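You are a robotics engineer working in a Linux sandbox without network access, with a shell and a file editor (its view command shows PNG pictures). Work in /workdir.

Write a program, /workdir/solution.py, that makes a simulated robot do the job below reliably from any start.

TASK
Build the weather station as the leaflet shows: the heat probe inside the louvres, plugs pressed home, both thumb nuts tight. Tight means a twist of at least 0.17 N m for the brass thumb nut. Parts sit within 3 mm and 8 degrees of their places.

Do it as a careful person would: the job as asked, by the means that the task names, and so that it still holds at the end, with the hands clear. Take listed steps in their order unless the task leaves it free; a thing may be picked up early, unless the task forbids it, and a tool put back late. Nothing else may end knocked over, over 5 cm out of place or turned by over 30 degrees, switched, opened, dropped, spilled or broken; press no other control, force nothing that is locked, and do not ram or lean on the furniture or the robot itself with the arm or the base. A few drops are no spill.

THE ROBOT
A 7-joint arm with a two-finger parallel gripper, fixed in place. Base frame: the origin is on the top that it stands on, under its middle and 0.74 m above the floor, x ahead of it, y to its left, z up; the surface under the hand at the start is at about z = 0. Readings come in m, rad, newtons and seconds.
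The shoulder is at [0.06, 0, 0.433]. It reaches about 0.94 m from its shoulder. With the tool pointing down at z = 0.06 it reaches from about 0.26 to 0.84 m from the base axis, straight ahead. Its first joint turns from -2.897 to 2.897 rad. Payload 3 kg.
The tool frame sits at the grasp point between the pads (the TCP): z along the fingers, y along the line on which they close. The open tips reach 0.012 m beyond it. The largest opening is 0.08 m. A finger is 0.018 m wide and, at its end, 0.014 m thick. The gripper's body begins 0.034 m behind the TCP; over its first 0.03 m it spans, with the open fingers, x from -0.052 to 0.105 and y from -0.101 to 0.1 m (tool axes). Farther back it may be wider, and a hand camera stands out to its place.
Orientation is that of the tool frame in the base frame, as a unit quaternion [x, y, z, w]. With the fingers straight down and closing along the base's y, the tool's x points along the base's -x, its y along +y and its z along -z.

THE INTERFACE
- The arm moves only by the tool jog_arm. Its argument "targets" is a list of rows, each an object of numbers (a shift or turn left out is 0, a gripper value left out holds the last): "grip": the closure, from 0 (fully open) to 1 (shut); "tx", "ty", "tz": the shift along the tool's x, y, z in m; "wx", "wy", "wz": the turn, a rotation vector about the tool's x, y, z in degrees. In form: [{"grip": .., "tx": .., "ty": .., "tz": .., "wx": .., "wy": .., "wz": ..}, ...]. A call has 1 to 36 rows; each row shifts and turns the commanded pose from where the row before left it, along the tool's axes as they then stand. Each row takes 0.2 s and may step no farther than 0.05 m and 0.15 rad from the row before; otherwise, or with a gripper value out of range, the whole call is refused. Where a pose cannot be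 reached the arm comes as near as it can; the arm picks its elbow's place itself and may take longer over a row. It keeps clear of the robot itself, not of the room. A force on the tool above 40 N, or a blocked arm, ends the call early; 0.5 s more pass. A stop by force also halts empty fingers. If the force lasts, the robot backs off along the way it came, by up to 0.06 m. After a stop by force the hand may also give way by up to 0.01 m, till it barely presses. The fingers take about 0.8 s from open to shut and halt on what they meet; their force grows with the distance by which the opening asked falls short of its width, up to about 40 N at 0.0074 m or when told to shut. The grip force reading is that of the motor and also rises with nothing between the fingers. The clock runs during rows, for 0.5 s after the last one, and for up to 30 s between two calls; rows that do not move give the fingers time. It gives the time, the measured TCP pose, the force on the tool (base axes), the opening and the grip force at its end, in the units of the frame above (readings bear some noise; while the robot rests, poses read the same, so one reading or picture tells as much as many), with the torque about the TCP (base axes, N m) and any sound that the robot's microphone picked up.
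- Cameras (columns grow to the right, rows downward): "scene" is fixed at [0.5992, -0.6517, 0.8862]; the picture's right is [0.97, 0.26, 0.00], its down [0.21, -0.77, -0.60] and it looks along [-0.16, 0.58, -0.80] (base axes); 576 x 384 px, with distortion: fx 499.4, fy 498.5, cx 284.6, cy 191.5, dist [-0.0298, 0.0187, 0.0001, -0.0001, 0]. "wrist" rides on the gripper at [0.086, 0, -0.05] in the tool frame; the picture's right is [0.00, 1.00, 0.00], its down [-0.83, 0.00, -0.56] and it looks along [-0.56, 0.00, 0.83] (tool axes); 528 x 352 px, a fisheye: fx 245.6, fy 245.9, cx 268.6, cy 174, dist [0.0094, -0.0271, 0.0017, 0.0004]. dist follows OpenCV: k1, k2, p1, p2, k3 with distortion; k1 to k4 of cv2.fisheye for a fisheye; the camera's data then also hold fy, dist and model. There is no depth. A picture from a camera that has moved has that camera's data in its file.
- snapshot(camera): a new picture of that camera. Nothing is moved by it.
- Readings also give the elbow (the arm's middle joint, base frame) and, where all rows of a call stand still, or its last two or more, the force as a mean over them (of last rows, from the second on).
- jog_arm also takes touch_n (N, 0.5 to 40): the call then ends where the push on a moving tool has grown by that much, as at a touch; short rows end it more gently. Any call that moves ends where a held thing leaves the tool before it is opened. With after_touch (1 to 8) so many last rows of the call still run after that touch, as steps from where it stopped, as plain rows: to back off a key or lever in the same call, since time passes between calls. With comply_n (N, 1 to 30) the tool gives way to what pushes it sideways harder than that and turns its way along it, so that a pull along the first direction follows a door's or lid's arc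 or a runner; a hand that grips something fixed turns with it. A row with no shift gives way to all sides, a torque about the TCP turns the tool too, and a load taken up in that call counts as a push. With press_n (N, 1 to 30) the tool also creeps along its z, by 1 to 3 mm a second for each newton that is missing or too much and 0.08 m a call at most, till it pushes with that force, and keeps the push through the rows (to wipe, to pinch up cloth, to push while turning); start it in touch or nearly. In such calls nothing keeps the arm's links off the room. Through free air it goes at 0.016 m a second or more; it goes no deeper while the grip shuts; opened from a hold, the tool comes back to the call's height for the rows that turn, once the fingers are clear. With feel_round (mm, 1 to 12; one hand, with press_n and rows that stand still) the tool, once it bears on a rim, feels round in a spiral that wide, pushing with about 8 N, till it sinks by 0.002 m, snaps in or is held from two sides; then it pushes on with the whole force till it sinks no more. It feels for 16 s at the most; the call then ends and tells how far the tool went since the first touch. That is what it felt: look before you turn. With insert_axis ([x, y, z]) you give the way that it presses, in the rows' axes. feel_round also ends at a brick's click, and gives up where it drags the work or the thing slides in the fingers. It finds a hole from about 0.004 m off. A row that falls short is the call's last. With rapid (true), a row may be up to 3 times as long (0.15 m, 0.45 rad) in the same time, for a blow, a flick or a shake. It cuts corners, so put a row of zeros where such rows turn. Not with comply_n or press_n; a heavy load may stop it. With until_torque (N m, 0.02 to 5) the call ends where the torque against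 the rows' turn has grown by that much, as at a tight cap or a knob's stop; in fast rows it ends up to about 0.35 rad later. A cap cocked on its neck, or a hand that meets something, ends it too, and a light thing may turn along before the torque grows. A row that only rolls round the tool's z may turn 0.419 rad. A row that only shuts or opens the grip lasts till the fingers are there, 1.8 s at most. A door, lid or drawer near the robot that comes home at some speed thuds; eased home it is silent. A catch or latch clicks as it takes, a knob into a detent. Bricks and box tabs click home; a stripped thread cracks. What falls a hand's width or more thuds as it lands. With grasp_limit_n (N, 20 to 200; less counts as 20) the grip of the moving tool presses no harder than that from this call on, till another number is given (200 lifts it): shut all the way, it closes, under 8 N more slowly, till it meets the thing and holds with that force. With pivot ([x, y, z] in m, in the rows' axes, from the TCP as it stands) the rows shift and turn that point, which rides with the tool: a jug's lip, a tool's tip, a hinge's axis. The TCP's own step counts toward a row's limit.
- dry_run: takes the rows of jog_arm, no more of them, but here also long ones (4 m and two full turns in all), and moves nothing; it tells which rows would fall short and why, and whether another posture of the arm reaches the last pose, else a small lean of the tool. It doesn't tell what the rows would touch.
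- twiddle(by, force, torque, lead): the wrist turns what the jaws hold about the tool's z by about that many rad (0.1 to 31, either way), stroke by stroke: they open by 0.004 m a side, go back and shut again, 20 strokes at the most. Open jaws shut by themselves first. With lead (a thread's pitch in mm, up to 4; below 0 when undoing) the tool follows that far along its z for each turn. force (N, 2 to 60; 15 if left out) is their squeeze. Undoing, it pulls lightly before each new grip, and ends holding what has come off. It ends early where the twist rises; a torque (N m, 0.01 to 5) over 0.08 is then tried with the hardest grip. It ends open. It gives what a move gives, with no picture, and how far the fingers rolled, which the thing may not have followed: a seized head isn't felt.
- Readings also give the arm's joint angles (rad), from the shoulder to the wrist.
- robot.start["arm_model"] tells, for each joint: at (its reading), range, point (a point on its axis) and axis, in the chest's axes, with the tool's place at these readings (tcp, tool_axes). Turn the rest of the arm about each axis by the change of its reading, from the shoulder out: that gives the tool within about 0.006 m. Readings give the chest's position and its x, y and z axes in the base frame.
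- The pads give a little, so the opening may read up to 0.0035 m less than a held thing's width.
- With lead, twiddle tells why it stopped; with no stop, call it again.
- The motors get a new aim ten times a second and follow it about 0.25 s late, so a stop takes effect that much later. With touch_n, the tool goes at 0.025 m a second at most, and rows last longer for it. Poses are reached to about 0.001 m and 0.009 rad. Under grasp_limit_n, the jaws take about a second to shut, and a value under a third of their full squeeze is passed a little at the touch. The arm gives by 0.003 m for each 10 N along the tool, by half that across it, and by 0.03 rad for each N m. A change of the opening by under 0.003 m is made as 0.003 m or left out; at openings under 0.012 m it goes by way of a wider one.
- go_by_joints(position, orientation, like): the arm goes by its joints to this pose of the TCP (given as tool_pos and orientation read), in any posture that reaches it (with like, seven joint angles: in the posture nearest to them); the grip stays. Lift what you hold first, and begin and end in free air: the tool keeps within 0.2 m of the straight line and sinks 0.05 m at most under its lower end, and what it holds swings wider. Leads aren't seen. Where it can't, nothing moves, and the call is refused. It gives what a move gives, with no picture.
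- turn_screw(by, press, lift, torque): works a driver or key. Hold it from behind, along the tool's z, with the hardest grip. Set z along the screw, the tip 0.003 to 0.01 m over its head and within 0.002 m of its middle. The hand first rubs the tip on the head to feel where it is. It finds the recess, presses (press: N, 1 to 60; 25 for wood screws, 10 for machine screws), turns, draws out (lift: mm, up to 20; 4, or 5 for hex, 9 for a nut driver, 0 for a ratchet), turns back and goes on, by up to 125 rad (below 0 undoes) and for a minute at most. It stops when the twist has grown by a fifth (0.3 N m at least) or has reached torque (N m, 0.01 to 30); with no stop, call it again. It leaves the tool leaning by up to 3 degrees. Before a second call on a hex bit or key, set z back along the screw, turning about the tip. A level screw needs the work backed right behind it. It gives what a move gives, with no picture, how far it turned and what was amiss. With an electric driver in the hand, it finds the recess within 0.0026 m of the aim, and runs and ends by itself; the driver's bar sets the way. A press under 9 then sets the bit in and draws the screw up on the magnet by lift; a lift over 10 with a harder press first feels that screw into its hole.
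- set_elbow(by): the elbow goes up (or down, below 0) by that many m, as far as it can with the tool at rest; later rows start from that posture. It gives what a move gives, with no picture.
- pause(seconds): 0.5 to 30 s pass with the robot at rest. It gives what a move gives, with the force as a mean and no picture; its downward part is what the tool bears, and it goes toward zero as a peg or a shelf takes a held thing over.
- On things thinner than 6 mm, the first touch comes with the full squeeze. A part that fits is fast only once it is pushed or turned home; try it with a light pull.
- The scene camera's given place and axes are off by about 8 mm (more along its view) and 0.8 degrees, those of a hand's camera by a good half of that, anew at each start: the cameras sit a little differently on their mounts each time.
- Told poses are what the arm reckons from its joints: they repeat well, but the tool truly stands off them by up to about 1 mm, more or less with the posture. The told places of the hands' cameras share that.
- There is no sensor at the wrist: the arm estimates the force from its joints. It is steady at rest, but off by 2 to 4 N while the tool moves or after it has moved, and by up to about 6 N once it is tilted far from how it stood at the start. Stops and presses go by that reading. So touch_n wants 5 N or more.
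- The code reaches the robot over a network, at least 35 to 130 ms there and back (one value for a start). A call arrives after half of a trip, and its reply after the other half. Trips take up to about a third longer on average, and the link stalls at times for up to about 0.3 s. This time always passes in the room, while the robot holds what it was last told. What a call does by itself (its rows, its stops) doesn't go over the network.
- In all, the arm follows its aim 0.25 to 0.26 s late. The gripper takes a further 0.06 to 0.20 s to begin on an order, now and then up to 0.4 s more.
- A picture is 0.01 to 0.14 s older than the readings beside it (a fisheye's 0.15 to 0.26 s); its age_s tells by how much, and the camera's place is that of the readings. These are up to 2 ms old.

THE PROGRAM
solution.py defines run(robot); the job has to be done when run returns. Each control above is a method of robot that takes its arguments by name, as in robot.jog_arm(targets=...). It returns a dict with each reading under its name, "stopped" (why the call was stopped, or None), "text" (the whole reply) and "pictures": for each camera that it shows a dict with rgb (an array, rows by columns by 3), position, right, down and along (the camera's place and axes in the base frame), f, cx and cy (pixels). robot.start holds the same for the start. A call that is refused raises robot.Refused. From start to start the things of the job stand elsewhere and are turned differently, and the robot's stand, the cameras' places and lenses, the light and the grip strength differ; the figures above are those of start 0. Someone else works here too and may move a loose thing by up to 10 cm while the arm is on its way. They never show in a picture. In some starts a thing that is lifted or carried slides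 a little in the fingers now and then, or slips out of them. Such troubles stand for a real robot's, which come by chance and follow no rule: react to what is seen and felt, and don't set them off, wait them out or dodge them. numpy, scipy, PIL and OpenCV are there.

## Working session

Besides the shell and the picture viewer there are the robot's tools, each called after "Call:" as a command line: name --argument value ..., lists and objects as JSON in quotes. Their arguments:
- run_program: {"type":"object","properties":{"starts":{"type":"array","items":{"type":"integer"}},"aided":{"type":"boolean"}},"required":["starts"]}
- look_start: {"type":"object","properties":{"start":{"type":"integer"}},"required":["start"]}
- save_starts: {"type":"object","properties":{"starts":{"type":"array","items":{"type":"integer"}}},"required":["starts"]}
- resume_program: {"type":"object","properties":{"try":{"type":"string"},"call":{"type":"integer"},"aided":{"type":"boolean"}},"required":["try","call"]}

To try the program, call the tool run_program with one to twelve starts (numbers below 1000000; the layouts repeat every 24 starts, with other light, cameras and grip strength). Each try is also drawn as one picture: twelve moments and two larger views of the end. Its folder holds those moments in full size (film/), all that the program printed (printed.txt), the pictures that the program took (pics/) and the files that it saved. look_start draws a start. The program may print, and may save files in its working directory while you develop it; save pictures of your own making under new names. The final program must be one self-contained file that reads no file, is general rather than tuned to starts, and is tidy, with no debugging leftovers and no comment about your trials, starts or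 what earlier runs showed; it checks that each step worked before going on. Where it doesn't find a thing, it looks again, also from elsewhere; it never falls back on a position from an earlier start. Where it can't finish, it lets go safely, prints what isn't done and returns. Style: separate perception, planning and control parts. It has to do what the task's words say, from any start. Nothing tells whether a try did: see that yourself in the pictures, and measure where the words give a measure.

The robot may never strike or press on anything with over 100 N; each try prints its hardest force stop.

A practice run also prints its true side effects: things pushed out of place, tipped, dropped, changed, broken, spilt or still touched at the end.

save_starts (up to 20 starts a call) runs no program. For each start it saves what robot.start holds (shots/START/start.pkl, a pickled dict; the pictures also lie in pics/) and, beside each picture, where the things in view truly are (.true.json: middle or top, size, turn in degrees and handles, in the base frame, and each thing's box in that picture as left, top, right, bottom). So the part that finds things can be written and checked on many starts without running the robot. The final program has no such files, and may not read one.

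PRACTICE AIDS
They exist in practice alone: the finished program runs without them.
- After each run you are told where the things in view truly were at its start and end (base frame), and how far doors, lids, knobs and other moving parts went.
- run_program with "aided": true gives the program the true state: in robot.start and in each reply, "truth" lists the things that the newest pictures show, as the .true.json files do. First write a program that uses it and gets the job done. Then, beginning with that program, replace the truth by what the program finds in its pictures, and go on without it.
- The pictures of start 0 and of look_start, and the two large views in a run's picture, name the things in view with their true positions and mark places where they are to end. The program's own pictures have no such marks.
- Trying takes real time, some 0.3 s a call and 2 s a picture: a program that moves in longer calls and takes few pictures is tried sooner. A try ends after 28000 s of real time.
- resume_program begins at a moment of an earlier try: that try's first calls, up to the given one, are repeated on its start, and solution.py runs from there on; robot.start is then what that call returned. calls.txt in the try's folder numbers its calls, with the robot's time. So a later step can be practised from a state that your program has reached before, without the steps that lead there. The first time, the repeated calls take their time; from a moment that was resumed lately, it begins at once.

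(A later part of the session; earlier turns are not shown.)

View /workdir/v/a.png

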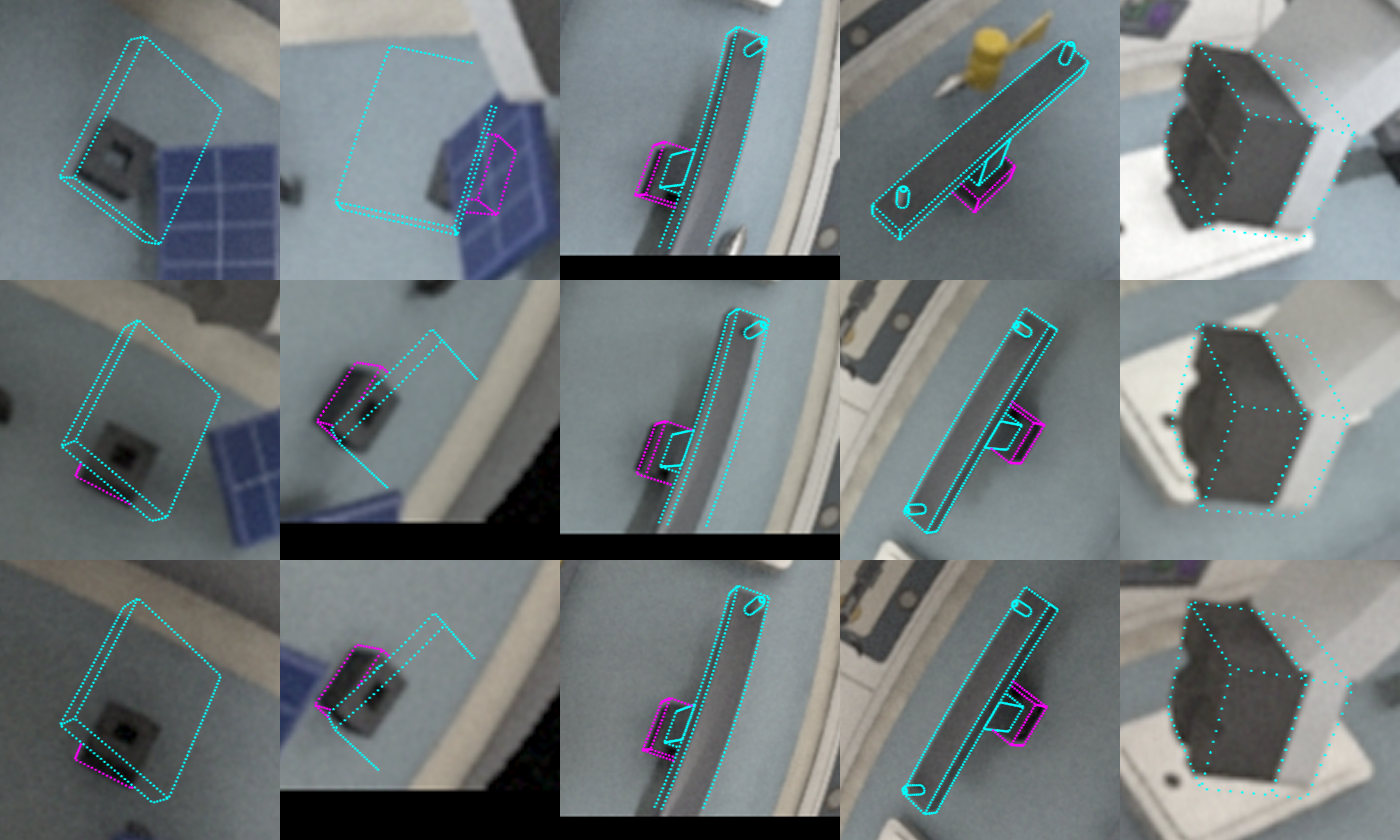

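```bash
cd /workdir && ls && cat src/s1*.py
```

```text
base0.py
basefit.pkl
build.py
bundle.pkl
bundle.py
cal10.pkl
devexp.py
devtail.py
dv.py
ex1.py
ex2.py
ex3.py
fitbase.py
fitf.py
fitparts.py
ms.py
o0.txt
o1.txt
partfit.pkl
pics
pm.py
prep.py
runs
shots
solution.py
src
start0
surv.pkl
t.py
t2.py
tr.py
v
vw.py
"""Builds the weather station of the leaflet with a seven-joint arm and its wrist camera.

The file has five parts: geometry (shapes of the kit and the hand), perception (finding
and measuring things in pictures), planning (grasps, postures and paths), control (moving,
gripping and pressing) and the job itself.  Poses are 4 x 4 matrices and lengths are in
metres; only the tables of shapes are written in millimetres.
"""
from dataclasses import dataclass, field
from functools import cached_property, lru_cache
import itertools

import cv2
import numpy as np
from scipy.optimize import least_squares
from scipy.spatial import ConvexHull, cKDTree
from scipy.spatial.transform import Rotation

MM = 1e-3
DEG = np.pi / 180
X, Y, Z = np.eye(3)


# ======================================================================================
# Geometry
# ======================================================================================

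def norm(v):
    return np.linalg.norm(v, axis=-1)


def unit(v):
    v = np.asarray(v, float)
    return v / np.maximum(norm(v), 1e-12)[..., None]


def wrap(angle, period=2 * np.pi):
    return (angle + period / 2) % period - period / 2


def shift(*xyz):
    pose = np.eye(4)
    pose[:3, 3] = np.ravel(xyz)
    return pose


def turn(rotvec):
    pose = np.eye(4)
    pose[:3, :3] = cv2.Rodrigues(np.asarray(rotvec, float))[0]
    return pose


def inverse(pose):
    result = np.eye(4)
    result[:3, :3] = pose[:3, :3].T
    result[:3, 3] = -pose[:3, 3] @ pose[:3, :3]
    return result


def apply(pose, points):
    return np.asarray(points) @ pose[:3, :3].T + pose[:3, 3]


def placed(pose, position):
    """The pose with its turn kept and its origin at position."""
    result = pose.copy()
    result[:3, 3] = position
    return result


def rotvec_of(pose):
    return Rotation.from_matrix(pose[:3, :3]).as_rotvec()


def angle_between(a, b):
    return np.arccos(np.clip((np.sum(a[:3, :3] * b[:3, :3]) - 1) / 2, -1, 1))


def heading_of(pose):
    return np.arctan2(pose[1, 0], pose[0, 0])


def tilt_of(pose):
    return np.arccos(np.clip(pose[2, 2], -1, 1))


def turn_onto(a, b):
    """The least turn that takes the direction a to the direction b."""
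    axis = np.cross(a, b)
    if norm(axis) < 1e-9:
        return np.eye(4) if a @ b > 0 else turn(unit(np.cross(a, Y if abs(a[1]) < 0.9 else X)) * np.pi)
    return turn(unit(axis) * np.arctan2(norm(axis), a @ b))


def nudged(pose, step, centre):
    """The pose shifted by step[:3] and turned by step[3:] about centre, in its own axes."""
    return pose @ shift(centre + step[:3]) @ turn(step[3:]) @ shift(-centre)


def step_between(a, b, centre):
    """The step for which nudged(a, step, centre) is b."""
    relative = inverse(a) @ b
    return np.r_[apply(relative, centre) - centre, rotvec_of(relative)]


def blend(a, b, share):
    """The pose that lies this share of the straight way from a to b."""
    position = a[:3, 3] + share * (b[:3, 3] - a[:3, 3])
    return placed(a @ turn(share * rotvec_of(inverse(a) @ b)), position)


def circle(diameter, z, at=(0, 0), corners=24):
    angles = (np.arange(corners) + 0.5) * 2 * np.pi / corners
    radius = diameter / 2 / np.sinc(1 / corners)
    return np.c_[at[0] + radius * np.cos(angles), at[1] + radius * np.sin(angles), np.full(corners, z)]


def oblong(length, width, z, at=(0, 0), radius=0):
    points = []
    for quarter, (sx, sy) in enumerate(((1, 1), (-1, 1), (-1, -1), (1, -1))):
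        for angle in (quarter + np.linspace(0, 1, 5 if radius else 1)) * np.pi / 2:
            points.append([at[0] + sx * (length / 2 - radius) + radius * np.cos(angle),
                           at[1] + sy * (width / 2 - radius) + radius * np.sin(angle), z])
    return np.array(points)


class Solid:
    """A convex body whose skin runs through a stack of rings, given in millimetres."""

    def __init__(self, paint, rings, pose=None):
        self.paint = paint
        self.rings = np.array(rings, float)
        if pose is not None:
            self.rings = apply(pose, self.rings)
        self.rings *= MM
        low, high = self.rings[:-1], self.rings[1:]
        self.sides = unit(np.cross(np.roll(high, -1, 1) - low, high - np.roll(low, -1, 1)))
        self.axis = unit(np.cross(low[0], np.roll(low[0], -1, 0)).sum(0))
        self.normals = np.vstack([self.sides.reshape(-1, 3), -self.axis, self.axis])
        anchors = np.vstack([low.reshape(-1, 3), self.rings[0, 0], self.rings[-1, 0]])
        self.offsets = np.sum(self.normals * anchors, 1)
        self.corners = self.rings.reshape(-1, 3)
        self.centre = (self.corners.min(0) + self.corners.max(0)) / 2
        self.radius = norm(self.corners - self.centre).max()

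    def edges(self):
        """For each edge its two ends and the normals of the two faces that meet in it."""
        cap = np.broadcast_to(self.axis, self.rings[:1].shape)
        faces = np.concatenate([-cap, self.sides, cap])
        around = np.stack([self.rings, np.roll(self.rings, -1, 1), faces[:-1], faces[1:]], 2)
        along = np.stack([self.rings[:-1], self.rings[1:], np.roll(self.sides, 1, 1), self.sides], 2)
        return np.vstack([around.reshape(-1, 4, 3), along.reshape(-1, 4, 3)])

    def skin(self, spacing):
        """Evenly scattered points of the surface and their normals."""
        low, high = self.rings[:-1], self.rings[1:]
        low_next, high_next = np.roll(low, -1, 1), np.roll(high, -1, 1)
        fans = [np.stack([low, low_next, high_next], 2), np.stack([low, high_next, high], 2)]
        for ring in (self.rings[0, ::-1], self.rings[-1]):
            fans.append(np.stack([0 * ring + ring.mean(0), ring, np.roll(ring, -1, 0)], 1))
        a, b, c = np.vstack([fan.reshape(-1, 3, 3) for fan in fans]).transpose(1, 0, 2)
        normals = np.cross(b - a, c - a)
        area = np.cumsum(norm(normals)) / 2
        count = np.arange(int(area[-1] / spacing ** 2) + 1) + 0.5
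        face = np.searchsorted(area, count / len(count) * area[-1])
        u, v = np.sqrt(count * 0.754877666 % 1)[:, None], (count * 0.569840291 % 1)[:, None]
        return a[face] * (1 - u) + u * (b[face] * (1 - v) + c[face] * v), unit(normals[face])

    def distance(self, points):
        """About how far the points are outside the body; below zero inside it."""
        return (points @ self.normals.T - self.offsets).max(-1)

    def cuts(self, eye, rays, lengths):
        """Which rays from the eye run into the body within their lengths."""
        rate = rays @ self.normals.T
        rate[np.abs(rate) < 1e-9] = 1e-9
        reach = (self.offsets - self.normals @ eye) / rate
        enter = np.where(rate < 0, reach, 0).max(1)
        leave = np.where(rate > 0, reach, np.inf).min(1)
        return enter < np.minimum(leave, lengths)


def box(paint, length, width, low, high, at=(0, 0), radius=0, pose=None):
    return Solid(paint, [oblong(length, width, z, at, radius) for z in (low, high)], pose)


def tapered(paint, *levels, radius=0):
    """A body with oblong sections, given as (z, length, width)."""
    return Solid(paint, [oblong(length, width, z, radius=radius) for z, length, width in levels])


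def turned(paint, *levels, at=(0, 0), corners=24, pose=None):
    """A round body, given as (z, diameter)."""
    return Solid(paint, [circle(diameter, z, at, corners) for z, diameter in levels], pose)


class Shape:
    """A rigid thing made of convex solids.  Rims outline the mouths of its holes."""

    def __init__(self, solids, rims=(), spacing=1.5 * MM):
        self.solids, self.spacing = solids, spacing
        self.rims = [rim * MM for rim in rims]
        self.corners = np.vstack([solid.corners for solid in solids])
        self.centre = (self.corners.min(0) + self.corners.max(0)) / 2
        self.radius = norm(self.corners - self.centre).max()

    @cached_property
    def edges(self):
        """All edges as (start, end, normal, normal), and the paint that each one bounds."""
        edges = [solid.edges() for solid in self.solids]
        paints = [solid.paint for solid in self.solids] + ["hole"] * len(self.rims)
        for rim in self.rims:
            facing = 0 * rim + unit(np.cross(rim, np.roll(rim, -1, 0)).sum(0))
            edges.append(np.stack([rim, np.roll(rim, -1, 0), facing, facing], 1))
        return np.vstack(edges), np.repeat(paints, [len(group) for group in edges])

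    @cached_property
    def marks(self):
        """Points along the edges, with what is needed to tell whether a camera sees them."""
        edges, paints = self.edges
        span = edges[:, 1] - edges[:, 0]
        counts = np.maximum(1, np.round(norm(span) / self.spacing)).astype(int)
        edge = np.repeat(np.arange(len(edges)), counts)
        share = np.concatenate([(np.arange(count) + 0.5) / count for count in counts])
        sharp = (np.sum(edges[:, 2] * edges[:, 3], 1) < np.cos(50 * DEG)) | (paints == "hole")
        return dict(point=edges[edge, 0] + share[:, None] * span[edge], span=(span / counts[:, None])[edge],
                    normals=edges[edge, 2:], sharp=sharp[edge], paint=paints[edge], edge=edge, share=share)

    @cached_property
    def skin(self):
        """Points of the outer surface with their normals and paints."""
        patches = [solid.skin(1.6 * self.spacing) for solid in self.solids]
        points, normals = (np.vstack(column) for column in zip(*patches))
        paints = np.repeat([solid.paint for solid in self.solids], [len(p) for p, _ in patches])
        keep = self.distance(points + 0.1 * MM * normals) > 0
        for rim in self.rims:
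            keep &= ~np.all((points > rim.min(0) - 0.3 * MM) & (points < rim.max(0) + 0.3 * MM), 1)
        return dict(point=points[keep], normal=normals[keep], paint=paints[keep])

    @cached_property
    def cloud(self):
        """Points that stand for the shape when clearances are worked out."""
        points = np.vstack([self.corners, self.marks["point"][self.marks["sharp"]], self.skin["point"]])
        _, first = np.unique(np.round(points / (1.6 * self.spacing)), axis=0, return_index=True)
        return points[first]

    def distance(self, points):
        return np.min([solid.distance(points) for solid in self.solids], 0)

    def hides(self, eye, points, slack=0.7 * MM):
        """Which points the shape hides from the eye; all in the shape's own frame."""
        lengths = norm(points - eye)
        rays = (points - eye) / lengths[:, None]
        hidden = np.zeros(len(points), bool)

        def passing(body):
            offset = body.centre - eye
            along = rays @ offset
            return (offset @ offset - along ** 2 < body.radius ** 2) & (along - body.radius < lengths)

        if passing(self).any():
            for solid in self.solids:
                near = np.flatnonzero(passing(solid) & ~hidden)
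                if len(near):
                    hidden[near] = solid.cuts(eye, rays[near], lengths[near] - slack)
        return hidden

    def marks_seen(self, eye):
        """Points on outlines and on creases that face the eye, their stretches of edge and the ways outward."""
        marks = self.marks
        facing = np.einsum("nij,nj->ni", marks["normals"], unit(eye - marks["point"]))
        outline = (facing[:, 0] > 0) != (facing[:, 1] > 0)
        chosen = np.flatnonzero(outline | (marks["sharp"] & (facing.min(1) > 0.1)))
        outward = unit(marks["normals"][chosen].sum(1))
        shown = ~self.hides(eye, marks["point"][chosen] + 0.05 * MM * outward)
        chosen = chosen[shown]
        return marks["point"][chosen], marks["span"][chosen], outward[shown] * outline[chosen, None]

    def patches_seen(self, eye, count, least=0.2):
        """Up to so many points of the skin in view, their paints and how squarely they face the eye."""
        skin = self.skin
        facing = np.sum(skin["normal"] * unit(eye - skin["point"]), 1)
        chosen = np.flatnonzero(facing > least)
        chosen = chosen[::len(chosen) // count + 1]
        chosen = chosen[~self.hides(eye, skin["point"][chosen] + 0.3 * MM * skin["normal"][chosen])]
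        return skin["point"][chosen], skin["paint"][chosen], facing[chosen]
```

```bash
cd /workdir && cat src/s2*.py
```

```text
ALONG_X = turn(Y * np.pi / 2)
MAT_TOP = 6 * MM
MAT_SIZE = np.array([680, 320]) * MM
WALL_Y = 315 * MM
ROD_X, ROD_TIP = 36, 123


@dataclass(frozen=True)
class Pinch:
    """A way to hold a part: the middle of the pads, the width and the headings of the closing line."""
    point: tuple
    width: float
    headings: tuple = tuple(range(0, 180, 15))
    cost: float = 0.0


@dataclass(eq=False)
class Kind:
    """A sort of thing.  It looks the same after a turn by 1 / symmetry about its upright axis."""
    name: str
    shape: Shape
    symmetry: int = 1
    pinches: tuple = ()

    @property
    def is_round(self):
        return self.symmetry >= 12

    @cached_property
    def twins(self):
        return [turn(Z * 2 * np.pi * k / self.symmetry) for k in range(self.symmetry)]

    @cached_property
    def rests(self):
        """Ways to lie, as turns from upright: stable ones on level ground, leaning ones and all the others."""
        planes = ConvexHull(self.shape.corners).equations
        hulls = [ConvexHull(solid.corners) for solid in self.shape.solids]
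        middle = np.average([hull.points.mean(0) for hull in hulls], 0, [hull.volume for hull in hulls])
        heights = -(planes[:, :3] @ middle + planes[:, 3])
        feet = middle + heights[:, None] * planes[:, :3]
        stable = np.flatnonzero((feet @ planes[:, :3].T + planes[:, 3]).max(1) < 0.02 * MM)
        slanted = [apply(turn(Z * heading * DEG) @ turn(Y * tilt * DEG), -Z)
                   for tilt in range(27, 180, 27) for heading in range(0, 360, 30)]
        groups = {"upright": [-Z], "stable": planes[stable[np.argsort(heights[stable])], :3],
                  "leaning": slanted[:12], "propped": slanted[12:]}
        downs, rests = [0 * Z], {group: [] for group in groups}
        for group, candidates in groups.items():
            for down in candidates:
                if max((apply(twin, downs) @ down).max() for twin in self.twins) < np.cos(22 * DEG):
                    downs.append(down)
                    rests[group].append(turn_onto(down, -Z))
        return rests


@dataclass(eq=False)
class Thing:
    kind: Kind
    pose: np.ndarray

    @property
    def shape(self):
        return self.kind.shape

    @property
    def centre(self):
        return apply(self.pose, self.shape.centre)

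    def at(self, pose):
        return Thing(self.kind, pose)

    def twin_near(self, pose):
        """Of the poses in which the thing looks as it does, the one turned most like this one."""
        if self.kind.is_round:
            return placed(turn_onto(pose[:3, 2], self.pose[:3, 2]) @ pose, self.pose[:3, 3])
        return min((self.pose @ twin for twin in self.kind.twins), key=lambda twin: angle_between(twin, pose))

    def off(self, pose):
        """The farthest that a point of the thing lies from where it would be in this pose."""
        return norm(apply(self.twin_near(pose), self.shape.corners) - apply(pose, self.shape.corners)).max()


def plug_pin(paint, diameter, length):
    return turned(paint, (0, diameter - 2.4), (3.8, diameter), (length, diameter), corners=12)


def square_peg():
    return tapered("black", (0, 5.8, 5.8), (2.1, 8, 8), (13, 8, 8))


def base_shape():
    solids = [box("slate", 210, 110, 0, 8, (42, 0), 8), box("black", 16, 16, 8, 19),
              box("white", 14, 14, 8, 18, (0, -43)), box("white", 14, 36, 8, 18, (80, -20)),
              box("brass", 14, 14, 8, 20, (76, 40)), box("black", 18, 18, 8, 22, (122, 36))]
    for side in (-1, 1):
        solids += [box("black", 3, 52, 8, 15, (122 + side * 16.5, -24)),
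                   box("black", 36, 3, 8, 15, (122, -24 + side * 24.5)),
                   box("slate", 16, 28, 8, 20, (side * ROD_X, 0)),
                   turned("steel", (20, 5.8), (ROD_TIP - 3.3, 5.8), (ROD_TIP, 2.8), at=(side * ROD_X, 0), corners=12)]
    rims = [circle(4, 19, corners=12), circle(4, 18, (0, -43), 12), circle(5, 20, (76, 40), 12),
            oblong(8.3, 8.3, 22, (122, 36)), oblong(4.2, 24.2, 18, (80, -20))]
    return Shape(solids, rims, 2.5 * MM)


def screen_shape(solids, rims):
    """A louvre plate with its feet and rod holes, and with these further solids and rims."""
    plate = [box("white", 100, 56, 4, 12, radius=6), box("white", 90, 46, 12, 15, radius=5)]
    feet = [box("white", 14, 28, 0, 4, (x, 0)) for x in (-ROD_X, ROD_X)]
    holes = [circle(7.1, z, (x, 0), 12)[::way] for x in (-ROD_X, ROD_X) for z, way in ((15, 1), (0, -1))]
    return Shape(plate + feet + solids, holes + rims, 2 * MM)


def cell_shape():
    levels = [(2.2 * (1 - np.cos(angle)), 2.2 * (1 - np.sin(angle))) for angle in np.linspace(0.15, np.pi / 2, 4)]
    levels += [(22 - z, inset) for z, inset in levels[::-1]]
    return Shape([Solid("purple", [oblong(28 - 2 * inset, 44 - 2 * inset, z, radius=2.2 - inset)
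                                   for z, inset in levels])])


def logger_shape():
    chips = [box("black", 11.8, 9.4, 16.6, 18, (0, y)) for y in (-17.4, 17.4)]
    return Shape([tapered("brass", (0, 1.7, 21.7), (1.8, 4, 24), (8, 4, 24)), box("black", 26, 50, 8, 15),
                  box("green", 28, 52, 15, 16.6, radius=2), box("black", 9, 22, 16.6, 23.6)] + chips,
                 [oblong(3.3, 16.2, 23.6)])


def vane_shape():
    shaft = shift(0, 0, 12.5) @ ALONG_X
    return Shape([turned("yellow", (0, 16), (29.4, 16), (32, 12)),
                  turned("yellow", (-18, 3.1), (16, 3.1), corners=8, pose=shaft),
                  turned("steel", (16, 9.2), (23, 9.2), (31.6, 0.5), corners=12, pose=shaft),
                  Solid("yellow", [oblong(23, 1.5, -40), oblong(5, 1.5, -18)], shaft)],
                 [circle(4.6, 0, corners=12)[::-1]])


def cup_wheel_shape():
    solids = [turned("black", (0, 16), (29.4, 16), (32, 12))]
    dome = [(9 * np.sin(angle), 18 * np.cos(angle)) for angle in np.arange(0, 90, 20) * DEG]
    for heading in (0, 120, 240):
        arm = turn(Z * heading * DEG) @ shift(0, 0, 12)
        solids += [turned("black", (7, 3.1), (21, 3.1), corners=8, pose=arm @ ALONG_X),
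                   turned("black", *dome, corners=16, pose=arm @ shift(29, -2.9, 0) @ turn(-X * np.pi / 2))]
    return Shape(solids, [circle(4.6, 0, corners=12)[::-1]])


@lru_cache(maxsize=None)
def hand_shape(gap_mm):
    """The fingers at this opening, the gripper's body, its camera and the wrist, in the tool frame."""
    def section(side, z, width, inner, outer):
        return oblong(width, outer - inner, z, (0, side * (gap_mm + inner + outer) / 2))

    pieces = ([(-7, 18, 0, 15.3), (9, 17.6, 0, 14.3), (12, 11.5, 0, 14)],
              [(-31, 23, 14, 26.5), (-7, 18, 7.5, 15.3)],
              [(-36, 23, 7, 26.5), (-24, 21, 7, 22)])
    fingers = [Solid("hand", [section(side, *level) for level in piece]) for piece in pieces for side in (-1, 1)]
    return Shape(fingers + [
        tapered("hand", (-105, 62, 202), (-75, 59, 204), (-42, 45, 202), (-34.5, 38, 192), radius=12),
        box("hand", 26, 36, -76, -39, (-39, 0)),
        box("hand", 26, 26, -28, 0, pose=shift(86, 0, -50) @ turn(-Y * 34 * DEG)),
        box("hand", 64, 10, -5, 5, pose=shift(58, 0, -79) @ turn(-Y * 22 * DEG)),
        turned("hand", (-290, 100), (-100, 100), corners=12),
        box("hand", 70, 196, -148, -104, radius=25)], spacing=3 * MM)


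BASE = Kind("base", base_shape())
SNIFFER = Kind("smoke sniffer", Shape([plug_pin("steel", 4, 10), turned("orange", (10, 19), (19, 19)),
                                       turned("steel", (19, 17), (24.2, 17), (27, 14))]),
               24, (Pinch((0, 0, 17), 19), Pinch((0, 0, 21.5), 19, cost=0.4)))
PROBE = Kind("heat probe", Shape([plug_pin("steel", 4, 10), turned("red", (10, 14), (45, 14)),
                                  turned("beige", (45, 10), (61, 10), (63, 8))]),
             24, (Pinch((0, 0, 35), 14), Pinch((0, 0, 44), 14, cost=0.4)))
LOGGER = Kind("logger board", logger_shape(), 2,
              (Pinch((0, 0, 15), 28, (0,)), Pinch((0, 0, 19.5), 28, (0,), 0.3), Pinch((0, 0, 15), 52, (90,)),
               Pinch((0, 0, 19.5), 52, (90,), 0.3)))
CELL = Kind("cell pack", cell_shape(), 2,
            (Pinch((0, 0, 20), 28, (0,)),) + tuple(Pinch((x, 0, 20.5), 44, (90,), abs(x) / 20) for x in (0, -7, 7)))
RADIO = Kind("radio module", Shape([tapered("brass", (0, 1.3, 14.3), (1.5, 3, 16), (6.5, 3, 16)),
                                    box("blue", 18, 26, 6.5, 8.2, radius=1.5), box("steel", 17, 18, 8.2, 16)]),
             2, (Pinch((0, 0, 13), 18, (0,)), Pinch((0, 0, 15.5), 18, (0,), 0.2), Pinch((0, 0, 19), 18, (90,), 0.3),
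                 Pinch((0, 0, 20.5), 18, (90,), 0.5)))
LOUVRE = Kind("screen louvre", screen_shape([], [oblong(42, 22, 15), oblong(42, 22, 4)[::-1]]), 2,
              tuple(Pinch((x, 0, 14), 56, (90,), abs(x) / 50) for x in (0, -18, 18, -34, 34)))
ROOF = Kind("screen roof", screen_shape([box("black", 20, 20, 15, 29)], [oblong(8.3, 8.3, 29)]), 2,
            (Pinch((0, 0, 27), 20, (0, 90), 0.2),) + LOUVRE.pinches)
NUT = Kind("thumb nut", Shape([turned("brass", (0, 14), (4, 14)), turned("brass", (4, 25), (14, 25))],
                              [circle(6.6, 14, corners=12), circle(6.6, 0, corners=12)[::-1]]),
           24, (Pinch((0, 0, 13), 25), Pinch((0, 0, 16), 25, cost=0.3)))
SOLAR = Kind("solar panel", Shape([square_peg(), box("black", 14, 14, 13, 39.9),
                                   box("navy", 52, 40, -4, 4, pose=shift(0, -1.7, 39.9) @ turn(X * 25.2 * DEG))]),
             1, (Pinch((0, 0, 41), 52, (0,)),))
AERIAL = Kind("stub aerial", Shape([plug_pin("brass", 5, 11), turned("black", (11, 13), (33, 13), (37.4, 8)),
                                    turned("black", (37.4, 8), (83, 5.8))]),
              24, (Pinch((0, 0, 27), 13), Pinch((0, 0, 52), 7.7, cost=0.3)))
CROSS_ARM = Kind("cross arm", Shape([square_peg(), box("black", 14, 14, 13, 37.5), box("black", 108, 14, 37.5, 47)] + [
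    turned("steel", (47, 4), (56.6, 4), (59, 2), at=(x, 0), corners=12) for x in (-46, 46)]),
    2, (Pinch((0, 0, 39), 14, (90,)),))
VANE = Kind("wind vane", vane_shape(), 1, (Pinch((0, 0, 22), 16), Pinch((0, 0, 27), 16, cost=0.2)))
CUP_WHEEL = Kind("cup wheel", cup_wheel_shape(), 3, (Pinch((0, 0, 26), 16), Pinch((0, 0, 31.5), 16, cost=0.5)))

# The mat, and in its frame the base and the holders that are fixed to it and the room that is kept free around it.
BASE_ON_MAT = shift(-42 * MM, -25 * MM, 8 * MM)
MAT = Kind("mat", Shape([box("mat", *MAT_SIZE / MM, 0, MAT_TOP / MM, radius=10)], spacing=6 * MM))
HOLDERS = Kind("holders", Shape(
    [box("black", 18, 18, 6, 17, at) for at in ((90, -122), (150, -115), (205, -115))]
    + [box("black", 23, 23, 6, 20, at) for at in ((282, -5), (85, 100))]
    + [box("black", 6, 45, 6, 15, (155 + side * 6.5, -35)) for side in (-1, 1)]
    + [box("black", 6, 24, 6, 13.5, (213 + side * 5, -35)) for side in (-1, 1)]))
LEAFLET = Kind("leaflet", Shape([Solid("white", [oblong(424, 140, 0, (0, 243)), oblong(424, 8, 272, (0, 309))])],
                                spacing=5 * MM))
BIN = Kind("bin", Shape([box("slate", 232, 300, 0, 68, (483, -20))], spacing=4 * MM))
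SHIRT = Kind("shirt", Shape([box("orange", 200, 250, 0, 25, (-466, -42))], spacing=5 * MM))
STAND = Kind("stand", Shape([box("black", 360, 382, 66, 103, (-30, 50)), turned("white", (0, 170), (380, 150), at=(40, 0))],
                            spacing=5 * MM))


@dataclass(frozen=True, eq=False)
class Seat:
    """Where a part belongs on its host (mm, degrees), how far it is led on its way there, and if it is a push fit."""
    kind: Kind
    host: Kind
    at: tuple
    entry: float
    plug: bool = True
    heading: float = 0

    def pose_on(self, host_pose):
        return host_pose @ shift(np.array(self.at) * MM) @ turn(Z * self.heading * DEG)


# The leaflet's steps, in its order.
SEATS = ([Seat(SNIFFER, BASE, (0, -43, 8), 10), Seat(PROBE, BASE, (0, 0, 9), 10), Seat(LOGGER, BASE, (80, -20, 10), 8),
          Seat(CELL, BASE, (122, -24, 8), 7), Seat(RADIO, LOGGER, (0, 0, 17.1), 6.5)]
         + [Seat(LOUVRE, BASE, (0, 0, z), ROD_TIP - z, False) for z in range(20, 95, 15)]
         + [Seat(ROOF, BASE, (0, 0, 95), ROD_TIP - 95, False)]
         + [Seat(NUT, BASE, (x, 0, 110), ROD_TIP - 110, False) for x in (-ROD_X, ROD_X)]
         + [Seat(SOLAR, BASE, (122, 36, 9), 13), Seat(AERIAL, BASE, (76, 40, 9), 11), Seat(CROSS_ARM, ROOF, (0, 0, 16), 13),
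            Seat(VANE, CROSS_ARM, (46, 0, 47), 12, heading=180), Seat(CUP_WHEEL, CROSS_ARM, (-46, 0, 47), 12)])
```

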